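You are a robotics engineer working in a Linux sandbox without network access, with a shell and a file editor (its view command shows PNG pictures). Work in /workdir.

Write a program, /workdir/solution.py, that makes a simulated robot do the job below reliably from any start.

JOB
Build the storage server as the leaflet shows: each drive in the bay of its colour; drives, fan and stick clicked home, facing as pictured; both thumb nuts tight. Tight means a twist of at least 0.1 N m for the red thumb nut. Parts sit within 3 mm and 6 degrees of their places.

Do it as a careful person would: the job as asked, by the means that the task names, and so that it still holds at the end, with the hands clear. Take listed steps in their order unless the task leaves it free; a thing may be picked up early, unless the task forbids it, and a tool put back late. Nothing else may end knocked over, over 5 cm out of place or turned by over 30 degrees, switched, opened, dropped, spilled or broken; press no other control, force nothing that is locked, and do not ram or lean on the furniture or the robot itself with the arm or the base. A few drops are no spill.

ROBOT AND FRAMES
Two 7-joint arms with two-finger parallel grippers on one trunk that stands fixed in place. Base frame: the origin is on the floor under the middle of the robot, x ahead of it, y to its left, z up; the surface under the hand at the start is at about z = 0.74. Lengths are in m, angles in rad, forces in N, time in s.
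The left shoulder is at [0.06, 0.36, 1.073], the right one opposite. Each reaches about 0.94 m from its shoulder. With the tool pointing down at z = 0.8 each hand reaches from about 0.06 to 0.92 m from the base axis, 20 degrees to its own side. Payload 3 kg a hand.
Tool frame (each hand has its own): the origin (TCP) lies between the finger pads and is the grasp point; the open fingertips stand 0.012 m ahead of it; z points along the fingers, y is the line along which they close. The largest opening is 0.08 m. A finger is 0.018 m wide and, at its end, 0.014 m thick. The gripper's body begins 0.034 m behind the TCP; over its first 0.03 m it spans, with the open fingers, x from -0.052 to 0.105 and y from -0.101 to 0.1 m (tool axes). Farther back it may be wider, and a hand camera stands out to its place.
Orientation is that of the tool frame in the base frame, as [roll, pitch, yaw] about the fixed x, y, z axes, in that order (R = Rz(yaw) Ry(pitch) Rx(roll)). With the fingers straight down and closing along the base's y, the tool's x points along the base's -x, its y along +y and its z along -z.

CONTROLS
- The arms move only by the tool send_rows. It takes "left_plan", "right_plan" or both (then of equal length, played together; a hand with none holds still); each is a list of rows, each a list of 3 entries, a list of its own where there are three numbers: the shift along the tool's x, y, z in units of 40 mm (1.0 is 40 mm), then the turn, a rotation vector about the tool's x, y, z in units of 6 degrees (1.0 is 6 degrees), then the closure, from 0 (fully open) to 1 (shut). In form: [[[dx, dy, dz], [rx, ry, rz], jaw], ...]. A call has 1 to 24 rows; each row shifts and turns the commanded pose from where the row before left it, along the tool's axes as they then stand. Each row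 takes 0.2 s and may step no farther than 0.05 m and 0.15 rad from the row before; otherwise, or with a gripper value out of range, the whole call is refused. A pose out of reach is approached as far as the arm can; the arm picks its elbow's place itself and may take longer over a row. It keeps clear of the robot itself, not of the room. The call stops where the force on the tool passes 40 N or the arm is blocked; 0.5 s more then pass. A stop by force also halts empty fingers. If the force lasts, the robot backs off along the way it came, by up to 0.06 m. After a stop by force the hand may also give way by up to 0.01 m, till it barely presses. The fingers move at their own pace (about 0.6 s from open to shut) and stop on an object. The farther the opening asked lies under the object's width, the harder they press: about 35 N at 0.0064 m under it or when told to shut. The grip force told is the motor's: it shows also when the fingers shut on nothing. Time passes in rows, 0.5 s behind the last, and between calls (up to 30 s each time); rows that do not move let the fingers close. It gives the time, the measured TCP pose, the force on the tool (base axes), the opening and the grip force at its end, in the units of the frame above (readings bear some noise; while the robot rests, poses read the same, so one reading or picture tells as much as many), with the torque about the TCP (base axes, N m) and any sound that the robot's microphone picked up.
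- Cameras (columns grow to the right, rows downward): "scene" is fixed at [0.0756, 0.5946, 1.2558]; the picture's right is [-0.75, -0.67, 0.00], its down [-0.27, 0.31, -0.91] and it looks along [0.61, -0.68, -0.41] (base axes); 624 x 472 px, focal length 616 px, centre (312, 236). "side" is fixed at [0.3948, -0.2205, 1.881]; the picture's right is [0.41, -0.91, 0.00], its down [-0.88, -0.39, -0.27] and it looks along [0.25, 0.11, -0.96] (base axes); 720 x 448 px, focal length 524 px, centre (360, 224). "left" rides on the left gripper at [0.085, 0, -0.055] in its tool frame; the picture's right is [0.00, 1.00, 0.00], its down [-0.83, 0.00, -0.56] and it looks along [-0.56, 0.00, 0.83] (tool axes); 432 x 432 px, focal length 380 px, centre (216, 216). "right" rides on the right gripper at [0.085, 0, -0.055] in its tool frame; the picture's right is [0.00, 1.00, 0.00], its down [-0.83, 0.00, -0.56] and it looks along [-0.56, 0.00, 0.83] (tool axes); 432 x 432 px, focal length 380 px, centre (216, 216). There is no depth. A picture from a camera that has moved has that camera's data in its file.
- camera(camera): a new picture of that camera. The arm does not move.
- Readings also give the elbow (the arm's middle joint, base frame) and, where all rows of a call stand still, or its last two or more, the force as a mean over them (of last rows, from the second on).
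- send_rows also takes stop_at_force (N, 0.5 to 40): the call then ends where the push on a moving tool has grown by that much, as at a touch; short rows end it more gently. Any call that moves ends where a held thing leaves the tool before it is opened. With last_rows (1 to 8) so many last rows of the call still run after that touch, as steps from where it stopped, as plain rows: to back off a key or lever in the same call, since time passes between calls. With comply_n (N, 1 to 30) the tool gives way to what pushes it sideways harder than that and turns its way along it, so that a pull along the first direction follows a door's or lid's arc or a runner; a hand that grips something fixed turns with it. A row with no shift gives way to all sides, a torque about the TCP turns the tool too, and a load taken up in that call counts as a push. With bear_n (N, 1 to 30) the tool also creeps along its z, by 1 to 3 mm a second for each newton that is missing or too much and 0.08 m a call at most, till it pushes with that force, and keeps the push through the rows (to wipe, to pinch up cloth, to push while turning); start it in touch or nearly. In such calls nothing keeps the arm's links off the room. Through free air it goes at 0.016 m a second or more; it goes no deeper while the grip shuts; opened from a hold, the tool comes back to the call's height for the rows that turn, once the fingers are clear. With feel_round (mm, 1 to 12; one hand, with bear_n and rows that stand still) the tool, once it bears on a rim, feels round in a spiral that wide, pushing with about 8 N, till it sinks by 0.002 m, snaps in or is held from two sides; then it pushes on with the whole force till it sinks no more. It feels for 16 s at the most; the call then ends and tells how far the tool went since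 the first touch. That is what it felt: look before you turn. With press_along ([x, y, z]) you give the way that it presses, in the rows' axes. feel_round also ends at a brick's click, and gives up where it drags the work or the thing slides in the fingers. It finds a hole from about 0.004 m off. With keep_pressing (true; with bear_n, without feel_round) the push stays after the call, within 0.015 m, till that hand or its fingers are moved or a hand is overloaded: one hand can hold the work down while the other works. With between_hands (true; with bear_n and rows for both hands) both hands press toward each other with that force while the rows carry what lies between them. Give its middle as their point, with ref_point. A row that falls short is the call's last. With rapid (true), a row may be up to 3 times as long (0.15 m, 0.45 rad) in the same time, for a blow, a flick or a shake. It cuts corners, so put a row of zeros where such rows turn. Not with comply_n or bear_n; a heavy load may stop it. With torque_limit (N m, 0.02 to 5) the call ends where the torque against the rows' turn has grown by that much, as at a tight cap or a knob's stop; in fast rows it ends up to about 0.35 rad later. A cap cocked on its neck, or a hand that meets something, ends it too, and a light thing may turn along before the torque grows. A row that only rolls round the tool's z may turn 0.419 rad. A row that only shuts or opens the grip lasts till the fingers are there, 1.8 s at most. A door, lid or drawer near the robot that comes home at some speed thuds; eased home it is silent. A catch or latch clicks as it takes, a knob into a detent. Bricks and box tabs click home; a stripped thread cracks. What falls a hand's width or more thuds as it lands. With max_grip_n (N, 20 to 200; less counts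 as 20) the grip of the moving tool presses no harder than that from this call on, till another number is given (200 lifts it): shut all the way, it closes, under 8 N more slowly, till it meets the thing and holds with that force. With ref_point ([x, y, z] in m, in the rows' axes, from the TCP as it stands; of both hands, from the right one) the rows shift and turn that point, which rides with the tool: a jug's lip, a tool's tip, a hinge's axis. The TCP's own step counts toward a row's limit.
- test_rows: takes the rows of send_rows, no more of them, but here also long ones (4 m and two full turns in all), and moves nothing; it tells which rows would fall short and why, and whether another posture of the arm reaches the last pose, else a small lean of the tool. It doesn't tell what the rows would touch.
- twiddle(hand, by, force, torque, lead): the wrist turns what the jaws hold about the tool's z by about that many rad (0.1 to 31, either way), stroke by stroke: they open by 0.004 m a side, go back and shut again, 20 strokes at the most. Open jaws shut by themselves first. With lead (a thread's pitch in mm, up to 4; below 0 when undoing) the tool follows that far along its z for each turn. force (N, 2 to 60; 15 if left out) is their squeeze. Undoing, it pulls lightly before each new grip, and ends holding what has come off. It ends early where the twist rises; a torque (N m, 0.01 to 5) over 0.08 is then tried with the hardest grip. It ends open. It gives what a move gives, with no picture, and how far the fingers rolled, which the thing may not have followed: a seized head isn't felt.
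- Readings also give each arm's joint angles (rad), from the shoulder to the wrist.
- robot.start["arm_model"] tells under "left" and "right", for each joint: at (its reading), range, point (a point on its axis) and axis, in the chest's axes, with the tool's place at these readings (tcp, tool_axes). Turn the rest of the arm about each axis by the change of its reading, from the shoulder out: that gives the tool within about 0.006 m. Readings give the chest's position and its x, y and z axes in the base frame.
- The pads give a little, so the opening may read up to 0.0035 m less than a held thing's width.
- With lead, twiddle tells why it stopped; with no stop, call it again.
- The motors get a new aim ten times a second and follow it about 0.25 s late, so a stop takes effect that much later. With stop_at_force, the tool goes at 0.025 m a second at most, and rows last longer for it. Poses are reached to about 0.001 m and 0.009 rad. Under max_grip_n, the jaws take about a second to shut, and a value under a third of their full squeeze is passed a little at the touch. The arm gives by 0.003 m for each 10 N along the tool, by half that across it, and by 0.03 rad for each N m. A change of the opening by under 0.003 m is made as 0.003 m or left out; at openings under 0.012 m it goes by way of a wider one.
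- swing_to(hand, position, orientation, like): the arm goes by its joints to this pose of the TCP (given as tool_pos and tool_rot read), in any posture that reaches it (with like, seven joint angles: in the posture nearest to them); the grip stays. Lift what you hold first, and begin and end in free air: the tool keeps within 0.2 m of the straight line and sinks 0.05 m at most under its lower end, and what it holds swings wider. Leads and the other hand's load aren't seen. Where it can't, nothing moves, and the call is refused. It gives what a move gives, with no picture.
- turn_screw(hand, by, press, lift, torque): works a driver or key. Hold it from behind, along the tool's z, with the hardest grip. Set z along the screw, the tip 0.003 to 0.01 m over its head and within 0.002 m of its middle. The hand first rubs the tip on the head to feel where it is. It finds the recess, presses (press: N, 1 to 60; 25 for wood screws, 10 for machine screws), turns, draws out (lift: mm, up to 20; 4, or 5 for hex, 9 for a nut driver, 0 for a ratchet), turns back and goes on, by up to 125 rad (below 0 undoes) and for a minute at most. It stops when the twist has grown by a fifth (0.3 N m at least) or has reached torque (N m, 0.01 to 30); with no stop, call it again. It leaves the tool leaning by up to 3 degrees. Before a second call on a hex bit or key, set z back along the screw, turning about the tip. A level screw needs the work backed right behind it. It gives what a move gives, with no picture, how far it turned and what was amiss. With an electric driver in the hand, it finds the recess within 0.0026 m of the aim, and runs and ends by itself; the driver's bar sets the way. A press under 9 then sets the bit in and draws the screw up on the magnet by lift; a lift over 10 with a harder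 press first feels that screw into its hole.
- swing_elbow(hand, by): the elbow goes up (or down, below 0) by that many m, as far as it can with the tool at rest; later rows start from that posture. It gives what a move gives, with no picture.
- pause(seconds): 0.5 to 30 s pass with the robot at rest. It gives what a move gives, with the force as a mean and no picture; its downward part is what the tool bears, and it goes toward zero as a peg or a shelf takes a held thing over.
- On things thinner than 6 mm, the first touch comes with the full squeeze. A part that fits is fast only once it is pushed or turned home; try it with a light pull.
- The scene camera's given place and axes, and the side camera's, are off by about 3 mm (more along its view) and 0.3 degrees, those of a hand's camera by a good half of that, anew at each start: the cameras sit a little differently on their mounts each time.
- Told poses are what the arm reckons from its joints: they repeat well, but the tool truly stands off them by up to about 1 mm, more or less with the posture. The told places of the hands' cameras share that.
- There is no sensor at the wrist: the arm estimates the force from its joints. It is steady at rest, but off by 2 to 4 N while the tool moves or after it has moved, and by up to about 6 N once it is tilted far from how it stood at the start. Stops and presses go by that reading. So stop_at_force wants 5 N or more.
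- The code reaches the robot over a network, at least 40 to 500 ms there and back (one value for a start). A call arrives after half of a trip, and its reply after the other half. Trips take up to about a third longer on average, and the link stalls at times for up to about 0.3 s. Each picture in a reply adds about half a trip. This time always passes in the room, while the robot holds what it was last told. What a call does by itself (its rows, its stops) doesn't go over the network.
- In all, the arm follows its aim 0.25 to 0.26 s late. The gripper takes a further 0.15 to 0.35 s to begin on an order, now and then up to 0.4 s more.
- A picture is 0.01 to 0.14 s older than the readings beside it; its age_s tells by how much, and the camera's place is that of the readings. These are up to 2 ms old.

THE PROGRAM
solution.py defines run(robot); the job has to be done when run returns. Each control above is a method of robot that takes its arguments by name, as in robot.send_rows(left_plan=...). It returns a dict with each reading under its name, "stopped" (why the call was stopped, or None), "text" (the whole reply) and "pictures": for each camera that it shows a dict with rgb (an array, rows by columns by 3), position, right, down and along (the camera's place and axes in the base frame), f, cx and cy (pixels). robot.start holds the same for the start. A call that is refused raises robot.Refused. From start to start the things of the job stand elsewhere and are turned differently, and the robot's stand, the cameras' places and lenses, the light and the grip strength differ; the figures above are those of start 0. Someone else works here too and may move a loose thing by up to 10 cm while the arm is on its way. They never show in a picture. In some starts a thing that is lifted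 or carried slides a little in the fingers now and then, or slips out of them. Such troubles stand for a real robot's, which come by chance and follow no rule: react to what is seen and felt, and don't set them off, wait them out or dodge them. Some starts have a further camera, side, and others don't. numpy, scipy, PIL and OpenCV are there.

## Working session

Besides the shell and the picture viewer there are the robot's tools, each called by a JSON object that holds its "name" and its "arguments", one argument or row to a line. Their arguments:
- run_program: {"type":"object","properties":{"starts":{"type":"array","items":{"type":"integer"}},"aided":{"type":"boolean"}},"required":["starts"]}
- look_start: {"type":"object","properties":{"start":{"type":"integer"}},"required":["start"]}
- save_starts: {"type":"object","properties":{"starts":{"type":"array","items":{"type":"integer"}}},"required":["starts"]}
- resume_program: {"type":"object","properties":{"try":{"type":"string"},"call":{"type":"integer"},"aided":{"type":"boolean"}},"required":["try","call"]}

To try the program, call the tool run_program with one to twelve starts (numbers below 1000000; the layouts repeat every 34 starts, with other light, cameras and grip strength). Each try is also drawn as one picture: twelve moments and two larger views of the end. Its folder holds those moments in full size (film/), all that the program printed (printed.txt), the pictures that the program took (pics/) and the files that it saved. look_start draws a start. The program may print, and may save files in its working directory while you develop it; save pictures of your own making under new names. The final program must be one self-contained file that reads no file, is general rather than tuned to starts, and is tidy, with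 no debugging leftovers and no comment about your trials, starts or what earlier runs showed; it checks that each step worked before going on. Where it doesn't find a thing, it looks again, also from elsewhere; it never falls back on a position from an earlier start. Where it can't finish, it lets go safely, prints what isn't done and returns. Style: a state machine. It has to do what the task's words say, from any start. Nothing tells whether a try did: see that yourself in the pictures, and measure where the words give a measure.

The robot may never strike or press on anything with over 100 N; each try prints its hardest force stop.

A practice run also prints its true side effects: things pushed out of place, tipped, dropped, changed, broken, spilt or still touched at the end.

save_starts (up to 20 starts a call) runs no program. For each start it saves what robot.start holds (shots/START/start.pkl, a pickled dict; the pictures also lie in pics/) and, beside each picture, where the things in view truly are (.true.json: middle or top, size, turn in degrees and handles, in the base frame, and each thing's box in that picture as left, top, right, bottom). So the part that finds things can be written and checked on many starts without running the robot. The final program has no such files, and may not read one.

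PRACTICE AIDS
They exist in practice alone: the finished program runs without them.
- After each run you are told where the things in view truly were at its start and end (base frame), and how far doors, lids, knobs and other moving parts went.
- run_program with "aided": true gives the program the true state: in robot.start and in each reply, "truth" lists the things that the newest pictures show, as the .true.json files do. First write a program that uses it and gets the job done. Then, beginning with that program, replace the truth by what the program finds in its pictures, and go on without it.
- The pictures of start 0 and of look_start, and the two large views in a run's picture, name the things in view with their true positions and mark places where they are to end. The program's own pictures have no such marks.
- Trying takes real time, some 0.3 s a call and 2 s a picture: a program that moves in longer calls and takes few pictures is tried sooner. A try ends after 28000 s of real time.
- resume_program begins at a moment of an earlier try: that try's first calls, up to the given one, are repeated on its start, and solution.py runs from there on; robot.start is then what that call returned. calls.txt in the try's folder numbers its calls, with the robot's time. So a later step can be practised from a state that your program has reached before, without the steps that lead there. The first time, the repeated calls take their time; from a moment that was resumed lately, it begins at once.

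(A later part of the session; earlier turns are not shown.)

```bash
cd /workdir && sed -n '500,640p' runs/052_start1102/log.txt | sed -e 's/stopped in row.*line[^|]*/STOP/' | grep -v 'picture\|gauge\|refine' | cut -c1-150 | head -70; grep -c '^REGRIP' runs/04[4-9]*/log.txt runs/05*/log.txt | grep -v ':0'; grep -h '^INSERT side' runs/04[4-9]*/log.txt runs/05*/log.txt | wc -l
```

```text
INSERT side panel
   #292 t782 r 24 {'stop_at_force': 20} p[563.   44.1 142.4] F[-0.3  1.5 -0.6] gap2.9/43 
   #293 t787 r 24 {'stop_at_force': 20} p[562.8  55.6 136.7] F[-4.1 -6.9 11.4] gap2.9/43 
   #294 t792 r 22 {'stop_at_force': 20} p[563.3  46.6 135.9] F[-2.5  3.3 18.4] gap2.9/43 
   #295 t794 r 11 {'stop_at_force': 9} p[563.1  40.4 136.1] F[-2.2  0.9  4. ] gap2.9/43 STOP
REGRIP side panel
   #296 t797 r 12  p[563.6  41.2 269.4] F[ 0.6 -0.2  0. ] gap2.9/43 
   #297 t803 r 12 {'stop_at_force': 8} p[554.7  38.6 153.7] F[-0.9  0.7  1.6] gap2.9/43 
   #298 t807 r 19 {'stop_at_force': 14} p[554.1  38.9 122.3] F[0.6 1.4 0.6] gap2.9/43 
   #299 t809 r 2  p[554.1  38.9 122.3] F[1.  1.6 1.4] gap13.0/0 
   #300 t810 r 3 {'stop_at_force': 8} p[554.   39.  123.9] F[1.6 1.1 1. ] gap13.0/0 
   #301 t811 r 2  p[554.   39.1 124. ] F[1.4 1.1 1.2] gap2.9/43 
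   #302 t814 r 13  p[555.   39.1 270.2] F[ 0.   0.7 -0.9] gap2.9/43 
CHOOSE 
   plan side panel relay right cost0.00 tool(555.0,39.1,270.2 h-88.1 l0.2) goal(586.0,-298.9,28.0 h-87.4 l5.5)  0.1s
CARRY side panel
   #303 t817 r 9  p[ 585.5 -219.1  271.9] F[0.3 2.1 0.8] gap2.9/43 
   #305 t824 r 15 {'stop_at_force': 8} p[ 585.3 -216.8  122.4] F[0.4 1.  1.3] gap2.9/43 
SET_DOWN side panel
   #307 t827 r 7 {'stop_at_force': 9} p[ 585.8 -217.5  114. ] F[0.4 1.  1.8] gap2.9/43 
   #308 t828 r 2  p[ 585.6 -217.7  112.7] F[1.1 0.4 0.6] gap12.7/0 
   #309 t830 r 9  p[ 586.  -217.6  188.5] F[-0.4  0.5  0.1] gap12.7/0 
      locate side panel True  (635.3,-320.7,5.3 h-89.9 l0.8) d[ 22.9  48.6 -21. ][ 0.6  4.5 -1.9] 0.1s
CHOOSE 
   plan side panel seat right cost0.83 tool(636.6,-391.9,101.8 h-89.7 l15.5) goal(566.0,-32.9,29.2 h-88.2 l0.2)  0.9s
PICK side panel
   #311 t833 r 7  p[ 637.1 -391.7  189.4] F[0.  0.9 1.8] gap22.8/0 
      locate side panel True  (634.4,-319.1,5.5 h-89.8 l1.0) d[-1.6 -0.9  0.3][-0.1 -0.1  0. ] 0.2s
   #313 t837 r 6 {'stop_at_force': 10} p[ 636.8 -390.2  142. ] F[0.3 0.6 1.6] gap22.8/0 
      locate side panel True  (634.1,-318.7,5.5 h-89.9 l1.1) d[-0.5 -0.3 -0.1][-0.1  0.1 -0. ] 0.2s
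   #315 t840 r 6 {'stop_at_force': 10} p[ 636.1 -388.9  102. ] F[0.1 0.6 0.7] gap22.8/0 
   #316 t841 r 2  p[ 636.1 -389.   102.1] F[0.1 0.5 0.8] gap0.0/34 
   #317 t843 r 2  p[ 636.1 -389.   102.1] F[0.  0.5 0.9] gap13.0/0 
TROUBLE the right hand missed the side panel
RECOVER side panel
   #318 t845 r 10  p[ 637.6 -389.3  189. ] F[-0.2  1.4  1.6] gap13.0/0 
CHOOSE 
   plan side panel seat right cost0.85 tool(635.9,-389.8,102.1 h-89.9 l1.1) goal(566.0,-32.9,29.2 h-88.2 l0.2)  0.8s
PICK side panel
   #319 t848 r 4  p[ 636.  -389.7  187.7] F[-0.5  0.5  0.8] gap23.0/0 
      locate side panel True  (634.5,-319.1,5.6 h-89.9 l1.2) d[0.4 0.4 0.2][-0.1 -0.1 -0. ] 0.3s
   #321 t851 r 6 {'stop_at_force': 10} p[ 636.9 -390.3  142.2] F[0.8 0.5 1.5] gap23.0/0 
      locate side panel True  (634.5,-318.8,5.7 h-89.8 l1.3) d[-0.3  0.1  0. ][-0.1  0.   0. ] 0.3s
   #323 t854 r 6 {'stop_at_force': 10} p[ 636.7 -389.7  101.8] F[0.7 0.6 1.5] gap23.0/0 
   #324 t856 r 2  p[ 636.8 -389.7  101.9] F[0.7 0.5 1.5] gap0.0/34 
   #325 t857 r 2  p[ 636.8 -389.7  101.9] F[0.7 0.5 1.4] gap13.0/0 
TROUBLE the right hand missed the side panel
RECOVER side panel
   #326 t860 r 10  p[ 637.9 -389.1  186.7] F[-1.4  0.9 -0.1] gap13.0/0 
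CHOOSE 
   plan side panel seat right cost0.45 tool(636.2,-245.9,100.9 h-89.8 l1.3) goal(566.0,-32.9,29.2 h-88.2 l0.2)  0.8s
PICK side panel
   #327 t863 r 6  p[ 636.5 -247.9  187.9] F[0.5 0.1 0.1] gap23.0/0 
      locate side panel True  (635.2,-325.1,-40.9 h-89.6 l6.9) d[  5.9   1.5 -46.6][ 2.2 -6.3  0.2] 0.1s
CHOOSE 
   plan side panel seat right cost0.80 tool(633.8,-385.2,63.0 h-90.3 l36.8) goal(566.0,-32.9,29.2 h-88.2 l0.2)  0.8s
PICK side panel
   #329 t866 r 7  p[ 632.9 -385.   190.1] F[1.1 2.3 2.1] gap23.0/0 
      locate side panel True  (633.8,-325.5,-44.6 h-89.9 l6.3) d[-0.1 -1.4 -3.7][ 0.1  0.6 -0.3] 0.1s
   #331 t871 r 10 {'stop_at_force': 10} p[ 631.8 -386.4   99.9] F[0.5 2.3 5.5] gap23.0/0 
      locate side panel True  (633.7,-325.8,-55.4 h-89.8 l4.6) d[ -0.8  -0.3 -10.8][0.1 1.7 0.1] 0.1s
   #333 t875 r 10  p[ 629.6 -386.7  189.1] F[0.6 1.7 0.7] gap23.0/0 
CHOOSE 
   plan side panel seat right cost0.56 tool(631.9,-390.1,45.9 h90.5 l10.6) goal(566.0,-32.9,29.2 h-88.2 l0.2)  0.9s
PICK side panel
   #334 t881 r 24  p[ 631.4 -389.3  189.5] F[0.7 0.6 2.5] gap23.0/0 
   #335 t886 r 15  p[ 632.6 -389.8  188.8] F[-0.4  1.4  1.2] gap23.0/0 
      locate side panel True  (633.0,-325.6,-53.2 h-89.8 l4.8) d[-0.  -0.7  2.1][ 0.  -0.2  0. ] 0.2s
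   #337 t891 r 11 {'stop_at_force': 10} p[ 631.2 -389.5   92.9] F[-0.4  1.2  0.6] gap23.0/0 STOP
TROUBLE the right hand met something on its way down
runs/048_start1108/log.txt:1
runs/052_start1102/log.txt:3
runs/052_start1106/log.txt:2
runs/052_start1123/log.txt:1
67
```

```bash
cd /workdir && for r in 048_start1108 052_start1106 052_start1123; do echo == $r; awk '/^INSERT side/{p=1} /^TAMP|^CHOOSE/{p=0} p' runs/$r/log.txt | sed -e 's/stopped in row.*line[^|]*/STOP/' | grep -v 'picture\|gauge\|refine' | cut -c1-130; grep 'plan side' runs/$r/log.txt | cut -c1-130; done
```

```text
== 048_start1108
INSERT side panel
   #218 t652 r 24 {'stop_at_force': 20} p[ 665.5 -213.6  144.8] F[1.3 0.6 0.4] gap3.0/29 
   #219 t657 r 24 {'stop_at_force': 20} p[ 665.6 -214.8  132.7] F[0.  2.6 2.9] gap3.0/29 
   #220 t661 r 16 {'stop_at_force': 20} p[ 665.5 -205.2  129.1] F[ 0.  -0.8  1.8] gap3.0/29 
   #221 t663 r 6 {'stop_at_force': 9} p[ 666.1 -204.3  125.4] F[-0.3 -3.   9.3] gap3.0/29 
   #222 t664 r 2  p[ 665.8 -204.1  125.4] F[1.4 0.5 2.1] gap12.9/0 
   #223 t667 r 9  p[ 665.6 -203.8  182.3] F[ 0.9 -0.1  0.3] gap12.9/0 
INSERT side panel
   #251 t734 r 24 {'stop_at_force': 20} p[ 559.8 -207.9  143.7] F[-0.4  1.9  1.4] gap3.0/29 
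   #252 t740 r 24 {'stop_at_force': 20} p[ 559.6 -213.1  134.4] F[0.5 3.4 2.7] gap3.0/29 
   #253 t744 r 18 {'stop_at_force': 20} p[ 559.6 -202.3  128.7] F[ 1.1 -1.   2.4] gap3.0/29 
   #254 t746 r 6 {'stop_at_force': 9} p[ 559.8 -201.4  125.4] F[-0.3 -6.4  7.7] gap3.0/30 
   #255 t748 r 2  p[ 559.7 -201.3  125.3] F[ 0.5 -0.6  2.7] gap12.9/0 
   #256 t750 r 9  p[ 559.1 -200.   183.8] F[1.9 2.  0.9] gap12.9/0 
   plan side panel seat right cost0.07 tool(633.7,-490.6,100.3 h-90.1 l0.1) goal(667.0,-130.8,29.0 h-91.7 l0.1)  0.8s
   plan side panel seat right cost0.08 tool(584.9,-490.6,100.1 h-90.1 l0.1) goal(561.1,-127.1,28.4 h-91.7 l0.2)  0.8s
   plan side panel seat right cost0.00 tool(549.4,-198.9,271.1 h-91.6 l0.1) goal(561.7,-127.3,29.1 h-91.6 l0.2)  0.1s
== 052_start1106
INSERT side panel
   #330 t1006 r 24 {'stop_at_force': 20} p[ 722.7 -209.6  144.6] F[ 0.   1.  -0.6] gap3.1/35 
   #331 t1011 r 24 {'stop_at_force': 20} p[ 722.5 -209.5  133.2] F[ 0.6  4.8 -0.5] gap3.1/35 
   #332 t1015 r 16 {'stop_at_force': 20} p[ 722.6 -200.4  128.3] F[0.  1.7 2.7] gap3.1/34 
   #333 t1017 r 6 {'stop_at_force': 9} p[ 722.7 -199.8  124.3] F[-1.1  2.7  8. ] gap3.1/35 
   #334 t1019 r 2  p[ 722.5 -200.1  124.3] F[-0.2  0.5  2.3] gap13.0/0 
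   #335 t1021 r 9  p[ 722.1 -201.1  183.7] F[-0.6  0.4 -0.4] gap13.0/0 
INSERT side panel
   #373 t1119 r 24 {'stop_at_force': 20} p[ 617.3 -211.5  143.4] F[-0.7  0.2  0.5] gap2.5/35 
   #374 t1124 r 24 {'stop_at_force': 20} p[ 617.4 -220.   136.2] F[-0.3  7.7  4.7] gap2.5/35 
   #375 t1129 r 21 {'stop_at_force': 20} p[ 616.9 -207.9  129.5] F[0.6 4.  1.8] gap2.5/35 
   #376 t1131 r 6 {'stop_at_force': 9} p[ 616.9 -206.3  128.9] F[1.  0.3 1.5] gap2.5/35 STOP
   #377 t1132 r 2  p[ 616.9 -206.4  128.9] F[1.4 0.  0.8] gap12.7/0 
   #378 t1134 r 8  p[ 616.8 -206.7  187.4] F[ 0.4 -0.9  2.2] gap12.7/0 
   plan side panel seat right cost0.07 tool(683.3,-492.5,100.1 h-89.9 l0.1) goal(719.5,-127.6,28.9 h-87.4 l0.2)  0.7s
   plan side panel seat right cost0.05 tool(634.6,-492.5,100.1 h-89.9 l0.1) goal(613.3,-132.9,28.6 h-87.4 l0.1)  0.7s
   plan side panel seat right cost0.00 tool(608.0,-204.5,271.1 h-87.3 l0.1) goal(613.3,-132.6,29.0 h-87.3 l0.1)  0.1s
   plan side panel seat right cost0.00 tool(606.9,-204.1,270.9 h-87.3 l0.2) goal(613.4,-132.6,28.8 h-87.3 l0.1)  0.1s
== 052_start1123
INSERT side panel
   #267 t843 r 24 {'stop_at_force': 20} p[ 726.8 -209.3  144.4] F[ 1.6 -1.5 -0.7] gap2.9/42 
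   #268 t848 r 24 {'stop_at_force': 20} p[ 726.1 -208.7  133. ] F[0.5 2.3 0.4] gap2.9/43 
   #269 t852 r 16 {'stop_at_force': 20} p[ 726.5 -200.1  128.2] F[0.6 1.2 0.4] gap2.9/43 
   #270 t854 r 6 {'stop_at_force': 9} p[ 725.8 -199.3  125.2] F[1.1 2.3 6.9] gap2.9/43 
   #271 t856 r 2  p[ 725.7 -199.3  125.3] F[ 2.4 -1.8  0.6] gap13.0/0 
   #272 t859 r 9  p[ 725.  -201.4  182.2] F[ 1.4 -0.6 -2.4] gap13.0/0 
INSERT side panel
   #290 t905 r 24 {'stop_at_force': 20} p[ 620.5 -214.6  144.6] F[ 0.8 -0.5 -2.9] gap2.5/44 
   #291 t909 r 24 {'stop_at_force': 20} p[ 621.6 -214.6  142.5] F[-0.8  0.8 -0.6] gap2.5/43 STOP
   #292 t912 r 16 {'stop_at_force': 9} p[ 620.2 -203.6  140.5] F[-0.5 -1.5  0. ] gap2.5/43 STOP
REGRIP side panel
   #293 t915 r 12  p[ 620.1 -203.5  271.4] F[ 0.8 -1.4 -2.4] gap2.5/43 
   #294 t921 r 12 {'stop_at_force': 8} p[ 609.8 -205.   153. ] F[ 1.1 -1.1  0.4] gap2.5/43 
   #295 t926 r 19 {'stop_at_force': 14} p[ 612.5 -204.4  126.3] F[ 0.5 -2.5  1.2] gap2.5/43 STOP
   #296 t928 r 2  p[ 611.8 -204.7  125.9] F[ 1.2 -2.2 -0.3] gap13.3/0 
   #297 t929 r 3 {'stop_at_force': 8} p[ 610.2 -203.8  124. ] F[ 2.2 -2.6 -0.1] gap13.3/0 
   #298 t930 r 2  p[ 610.2 -203.8  124.2] F[ 1.8 -2.8 -0.7] gap2.9/43 
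   #299 t934 r 13  p[ 609.9 -204.9  271.1] F[ 1.9 -1.7 -2.8] gap2.9/43 
INSERT side panel
   #304 t948 r 24 {'stop_at_force': 20} p[ 620.5 -211.7  145. ] F[ 0.2  0.1 -2.2] gap2.9/43 
   #305 t954 r 24 {'stop_at_force': 20} p[ 621.  -218.9  134.6] F[ 0.5  1.3 -0.2] gap2.9/43 
   #306 t958 r 19 {'stop_at_force': 20} p[ 620.5 -206.8  129.3] F[ 0.5 -2.7 -0.3] gap2.9/43 
   #307 t960 r 6 {'stop_at_force': 9} p[ 620.3 -205.8  124.2] F[ 0.3 -8.   4.5] gap2.9/43 
   #308 t962 r 2  p[ 620.3 -205.7  124.3] F[ 1.  -2.5  1.4] gap13.0/0 
   #309 t965 r 9  p[ 619.6 -203.8  185. ] F[ 1.2 -0.7 -1. ] gap13.0/0 
   plan side panel seat right cost0.06 tool(685.1,-491.5,100.1 h-89.7 l0.1) goal(723.3,-128.5,28.9 h-87.9 l0.2)  0.9s
   plan side panel seat right cost0.05 tool(636.3,-491.7,100.1 h-89.7 l0.1) goal(617.3,-132.1,27.8 h-87.7 l0.3)  1.4s
   plan side panel seat right cost0.00 tool(609.9,-204.9,271.1 h-87.5 l0.2) goal(617.1,-131.6,29.0 h-87.6 l0.4)  0.1s
```

```bash
cd /workdir && for r in 048_start1108 052_start1106; do echo == $r; awk '/^PICK side/{n++} n==2{p=1} /^TAMP/{p=0; if(n>=2) exit} p' runs/$r/log.txt | sed -e 's/stopped in row.*line[^|]*/STOP/' | grep -v 'picture\|refine\|locate\|gauge' | cut -c1-130 | head -48; done; echo; grep -h 'gap2\.[0-9]\|gap3\.[0-9]' runs/04[4-9]*/log.txt runs/052*/log.txt | grep ' r 2  p' | grep -o 'gap[0-9.]*' | sort | uniq -c
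```

```text
== 048_start1108
PICK side panel
   #229 t680 r 14  p[ 586.2 -490.9  187.7] F[1.8 0.9 0.1] gap23.1/0 
   #231 t683 r 6 {'stop_at_force': 10} p[ 585.9 -489.4  140.1] F[1.9 1.  2.2] gap23.1/0 
   #233 t686 r 6 {'stop_at_force': 10} p[ 586.5 -490.1  101.1] F[1.1 0.1 1.6] gap23.1/0 
   #234 t688 r 2  p[ 586.1 -490.2  100.7] F[-0.7  0.9  1.9] gap2.7/29 
   #235 t690 r 7 {'stop_at_force': 25} p[ 585.9 -490.1  112.3] F[ 1.7  1.  -1.4] gap2.7/29 
CARRY side panel
   #236 t693 r 14  p[ 585.9 -491.3  273.4] F[ 0.2 -0.2 -0.5] gap2.1/29 
   #237 t696 r 10  p[ 558.2 -199.5  270.7] F[ 0.7 -1.7  0.6] gap2.1/29 
   #239 t702 r 13 {'stop_at_force': 8} p[ 560.5 -200.8  155.1] F[1.1 0.1 2.1] gap2.1/29 STOP
REGRIP side panel
   #240 t705 r 11  p[ 560.2 -200.6  271.7] F[1.6 0.5 0.9] gap2.1/29 
   #241 t711 r 12 {'stop_at_force': 8} p[ 549.5 -198.9  154.8] F[1.7 1.1 1.6] gap2.1/29 
   #242 t714 r 20 {'stop_at_force': 14} p[ 551.6 -198.6  140.6] F[2.  1.1 2.6] gap2.1/29 STOP
   #243 t715 r 2  p[ 550.2 -198.8  140.4] F[0.8 1.2 0.6] gap13.2/0 
   #244 t717 r 4 {'stop_at_force': 8} p[ 549.5 -198.8  124.5] F[0.9 1.7 2.7] gap13.2/0 
   #245 t718 r 2  p[ 549.5 -198.8  124.3] F[1.3 1.5 2.6] gap3.0/29 
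   #246 t722 r 13  p[ 549.4 -198.9  271.1] F[0.7 0.5 0.7] gap3.0/29 
CHOOSE 
   plan side panel seat right cost0.00 tool(549.4,-198.9,271.1 h-91.6 l0.1) goal(561.7,-127.3,29.1 h-91.6 l0.2)  0.1s
CARRY side panel
   #247 t722 r 1  p[ 560.1 -198.9  270.9] F[1.3 0.3 0.2] gap3.0/29 
   #249 t729 r 13 {'stop_at_force': 8} p[ 559.7 -199.1  146.9] F[1.3 0.4 1.8] gap3.0/29 
INSERT side panel
   #251 t734 r 24 {'stop_at_force': 20} p[ 559.8 -207.9  143.7] F[-0.4  1.9  1.4] gap3.0/29 
   #252 t740 r 24 {'stop_at_force': 20} p[ 559.6 -213.1  134.4] F[0.5 3.4 2.7] gap3.0/29 
   #253 t744 r 18 {'stop_at_force': 20} p[ 559.6 -202.3  128.7] F[ 1.1 -1.   2.4] gap3.0/29 
   #254 t746 r 6 {'stop_at_force': 9} p[ 559.8 -201.4  125.4] F[-0.3 -6.4  7.7] gap3.0/30 
   #255 t748 r 2  p[ 559.7 -201.3  125.3] F[ 0.5 -0.6  2.7] gap12.9/0 
   #256 t750 r 9  p[ 559.1 -200.   183.8] F[1.9 2.  0.9] gap12.9/0 
== 052_start1106
PICK side panel
   #341 t1035 r 14  p[ 633.8 -491.7  186.2] F[0.9 1.7 1.1] gap22.9/0 
   #343 t1038 r 6 {'stop_at_force': 10} p[ 635.8 -489.   140. ] F[-0.2  1.1  2.3] gap22.9/0 
   #345 t1041 r 6 {'stop_at_force': 10} p[ 636.6 -489.4  101.3] F[-1.2 -0.8  1.3] gap22.9/0 
   #346 t1042 r 2  p[ 636.4 -489.4  101.4] F[-2.2 -0.4  2. ] gap2.5/35 
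   #347 t1044 r 7 {'stop_at_force': 25} p[ 636.1 -489.2  113.1] F[-0.5  1.3  1.2] gap2.5/35 
CARRY side panel
   #348 t1048 r 13  p[ 636.2 -489.6  272.4] F[-0.7 -0.6  0.4] gap1.9/35 
   #349 t1050 r 10  p[ 616.3 -203.7  271.2] F[ 0.3 -0.5 -0.5] gap1.9/35 
   #351 t1057 r 13 {'stop_at_force': 8} p[ 617.  -203.7  151.7] F[ 0.2 -0.2  1.6] gap1.9/36 STOP
REGRIP side panel
   #352 t1060 r 11  p[ 616.1 -204.   270.9] F[ 1.5 -0.7 -1.2] gap1.9/35 
   #353 t1066 r 12 {'stop_at_force': 8} p[ 608.2 -205.2  155.6] F[0.8 0.2 1.3] gap1.9/35 
   #354 t1070 r 20 {'stop_at_force': 14} p[ 608.4 -205.8  137.5] F[-2.  -1.2  1. ] gap1.9/35 STOP
   #355 t1071 r 2  p[ 607.4 -206.3  137.6] F[-1.7 -0.3 -0.1] gap13.0/0 
   #356 t1072 r 4 {'stop_at_force': 8} p[ 607.9 -204.9  124.6] F[-0.2  0.6  1. ] gap13.0/0 
   #357 t1074 r 2  p[ 607.9 -204.9  124.7] F[-0.1  0.7  1. ] gap2.5/34 
   #358 t1077 r 13  p[ 608.  -204.5  271.1] F[0.6 0.  1.2] gap1.9/35 
CHOOSE 
   plan side panel seat right cost0.00 tool(608.0,-204.5,271.1 h-87.3 l0.1) goal(613.3,-132.6,29.0 h-87.3 l0.1)  0.1s
CARRY side panel
   #359 t1078 r 1  p[ 616.3 -204.2  270.8] F[-0.4  0.9 -1.1] gap1.9/35 
   #361 t1085 r 13 {'stop_at_force': 8} p[ 616.8 -203.1  152.4] F[-1.2  0.9  1.1] gap1.9/35 STOP
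REGRIP side panel
   #362 t1088 r 11  p[ 616.3 -203.7  271.1] F[-0.3 -0.3 -1.5] gap1.9/35 
   #363 t1094 r 12 {'stop_at_force': 8} p[ 608.2 -204.2  155.4] F[0.1 1.1 1.7] gap1.9/35 
   #364 t1098 r 20 {'stop_at_force': 14} p[ 608.5 -205.8  136.8] F[-1.  -0.6  2.2] gap1.9/35 STOP
   #365 t1099 r 2  p[ 608.5 -205.8  136.8] F[-0.8 -0.4  0.8] gap13.0/0 
   #366 t1100 r 3 {'stop_at_force': 8} p[ 607.  -204.2  125. ] F[0.2 0.9 2.3] gap13.0/0 
   #367 t1102 r 2  p[ 607.  -204.3  125. ] F[0.2 0.4 2.7] gap2.5/35 
   #368 t1105 r 13  p[ 606.9 -204.1  270.9] F[-0.7  0.8 -0.3] gap2.5/35 
CHOOSE 
   plan side panel seat right cost0.00 tool(606.9,-204.1,270.9 h-87.3 l0.2) goal(613.4,-132.6,28.8 h-87.3 l0.1)  0.1s
CARRY side panel
   #369 t1106 r 2  p[ 617.1 -204.3  270.6] F[-0.7  0.2 -0.1] gap2.5/34 
   #371 t1113 r 13 {'stop_at_force': 8} p[ 616.7 -203.1  147. ] F[0.1 0.7 2.3] gap2.5/35 
INSERT side panel
   #373 t1119 r 24 {'stop_at_force': 20} p[ 617.3 -211.5  143.4] F[-0.7  0.2  0.5] gap2.5/35 
   #374 t1124 r 24 {'stop_at_force': 20} p[ 617.4 -220.   136.2] F[-0.3  7.7  4.7] gap2.5/35 
   #375 t1129 r 21 {'stop_at_force': 20} p[ 616.9 -207.9  129.5] F[0.6 4.  1.8] gap2.5/35 
   #376 t1131 r 6 {'stop_at_force': 9} p[ 616.9 -206.3  128.9] F[1.  0.3 1.5] gap2.5/35 STOP
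   #377 t1132 r 2  p[ 616.9 -206.4  128.9] F[1.4 0.  0.8] gap12.7/0 
   #378 t1134 r 8  p[ 616.8 -206.7  187.4] F[ 0.4 -0.9  2.2] gap12.7/0 

      5 gap2.4
     13 gap2.5
     11 gap2.6
      2 gap2.7
     16 gap2.9
     21 gap3.0
      9 gap3.1
      1 gap3.2
```

```bash
cd /workdir && grep -n 'fan\|TROUBLE\|^SURVEY\|^SLIDE' runs/052_start1106/log.txt | cut -c1-190 | head -70
```

```text
1:SURVEY 
31:      locate fan True [0.0, 0.7] (594.6,-96.1,14.6 h-6.2 l89.0) d 4.9s
35:   plan fan relay right cost0.16 tool(620.6,-126.8,24.4 h130.0 l1.4) goalFalse via (665.7,-34.5,265.6 h-71.1 l48.4) tool(682.1,13.6,310.8 h0.0 l48.4) 0.6s
36:PICK fan
40:      locate fan True [0.9] (595.9,-96.5,14.1 h-52.7 l88.9) d[-0.4 -0.8  1.1][-0.1 -0.1  1. ] 0.2s
43:      locate fan True [0.86] (596.4,-96.6,13.0 h-52.0 l89.7) d[-1.2 -0.3  0.4][-0.   0.8 -0. ] 0.1s
49:HAND_OVER fan
54:      gauge fan 0.76  (665.8,-35.5,265.6 h-71.2 l48.3) d[-0.1  0.1 -0.5][-0.  -0.  -0.1] 0.1s
63:      gauge fan 0.71  (666.1,-35.4,264.9 h-71.2 l47.8) d[-0.2 -0.6  0.2][-0.1  0.2 -0. ] 0.0s
66:   plan fan relay left cost0.00 tool(682.5,11.6,310.2 h0.2 l47.9) goal(731.6,299.1,0.0 h-90.0 l0.0)  0.4s
67:CARRY fan
72:      gauge fan 0.83  (732.9,297.9,32.2 h-90.2 l0.0) d[0.  0.1 0.1][ 0. -0. -0.] 0.2s
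75:      gauge fan 0.85  (731.3,300.0,5.6 h-89.8 l0.0) d[-0.   0.   0.1][-0.1 -0.  -0. ] 0.1s
76:SET_DOWN fan
81:      locate fan True [0.79] (732.1,300.3,0.1 h-90.2 l0.0) d[-1.   0.5 -0.5][ 0.   0.1 -0. ] 0.2s
141:SLIDE 
309:   plan fan seat left cost4.74 tool(694.2,300.2,78.2 h179.7 l35.9) goal(670.7,-217.7,40.5 h-87.4 l0.1) via (680.0,9.0,223.3 h180.0 l10.5) tool(680.0,-32.2,303.1 h-90.0 l25.5) 0.8s
310:PICK fan
316:      locate fan False [0.46, 0.38, 0.49, 0.42] (732.1,300.3,0.1 h-90.2 l0.0) d[0. 0. 0.][ 0. -0.  0.] 1.4s
319:SURVEY 
332:      locate fan True [0.74] (732.5,300.6,0.3 h-90.0 l0.0) d[-0.3  0.4  0.2][ 0.4 -0.   0.2] 0.2s
334:   plan fan seat left cost5.18 tool(694.1,300.5,78.1 h179.9 l36.3) goal(670.7,-217.7,40.5 h-87.4 l0.1) via (680.0,9.0,223.3 h180.0 l10.5) tool(680.0,-32.2,303.1 h-90.0 l25.5) 0.7s
335:PICK fan
342:      locate fan False [0.47, 0.54, 0.52, 0.43] (732.5,300.6,0.3 h-90.0 l0.0) d[0. 0. 0.][-0. -0.  0.] 1.0s
345:SURVEY 
359:      locate fan True [0.7] (732.6,301.2,0.5 h-89.4 l0.0) d[-0.5  0.1  0.2][0.1 0.7 0.6] 0.1s
361:   plan fan seat left cost5.58 tool(694.0,299.6,78.2 h-180.0 l36.4) goal(670.7,-217.7,40.5 h-87.4 l0.1) via (680.0,9.0,223.3 h180.0 l10.5) tool(680.0,-32.2,303.1 h-90.0 l25.5) 0.7s
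362:PICK fan
369:      locate fan True [0.45, 0.32, 0.57] (656.7,299.9,1.4 h-96.7 l2.9) d[  0.4 -76.    1.5][-1.7 -3.5 -7.3] 0.7s
372:   plan fan seat left cost5.25 tool(696.4,298.9,78.5 h-8.7 l37.2) goal(670.7,-217.7,40.5 h-87.4 l0.1) via (680.0,9.0,223.3 h0.0 l10.5) tool(680.0,-32.2,303.1 h-90.0 l25.5) 0.8s
373:PICK fan
379:      locate fan True [0.36, 0.58] (-14353.7,-56.2,8.7 h19.4 l87.9) d 0.4s
382:TROUBLE no way to take the fan
383:RECOVER fan
385:SURVEY 
401:      locate fan True [0.21, 0.36, 0.67] (732.5,301.6,0.5 h-89.6 l1.0) d 1.5s
403:   plan fan seat left cost5.99 tool(693.8,300.2,78.2 h179.8 l36.5) goal(670.7,-217.7,40.5 h-87.4 l0.1) via (680.0,9.0,223.3 h180.0 l10.5) tool(680.0,-32.2,303.1 h-90.0 l25.5) 0.7s
404:PICK fan
411:      locate fan True [0.46] (733.1,299.5,0.1 h-90.2 l0.2) d[ 2.1  0.6 -0.4][-0.3 -0.8 -0.6] 0.1s
415:HAND_OVER fan
419:      gauge fan 0.92  (682.3,10.6,223.0 h-179.9 l11.7) d[ 0.1 -0.9 -0.2][-1.4  0.  -0.2] 0.0s
427:      gauge fan 0.71  (681.3,12.5,223.8 h-179.7 l11.1) d[ 0.1 -0.1  0. ][ 0.  -0.1 -0. ] 0.1s
431:   plan fan seat right cost0.00 tool(680.9,-29.3,303.4 h-89.5 l26.1) goal(670.7,-217.7,40.5 h-87.4 l0.1)  0.2s
432:CARRY fan
436:      gauge fan 0.74  (670.8,-217.4,157.8 h-87.1 l0.0) d[-0.1  0.4  0. ][ 0.1  0.1 -0. ] 0.1s
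440:      gauge fan 0.53  (670.2,-216.1,51.6 h-87.0 l0.0) d[ 0.2 -0.   0.1][-0.1 -0.1  0.1] 0.1s
442:INSERT fan
449:PRESS fan
455:CHECK fan
458:      locate fan True [0.72] (670.4,-216.7,29.2 h-87.4 l0.5) d[-0.5 -0.   0.4][ 0.   0.4 -0. ] 0.1s
```

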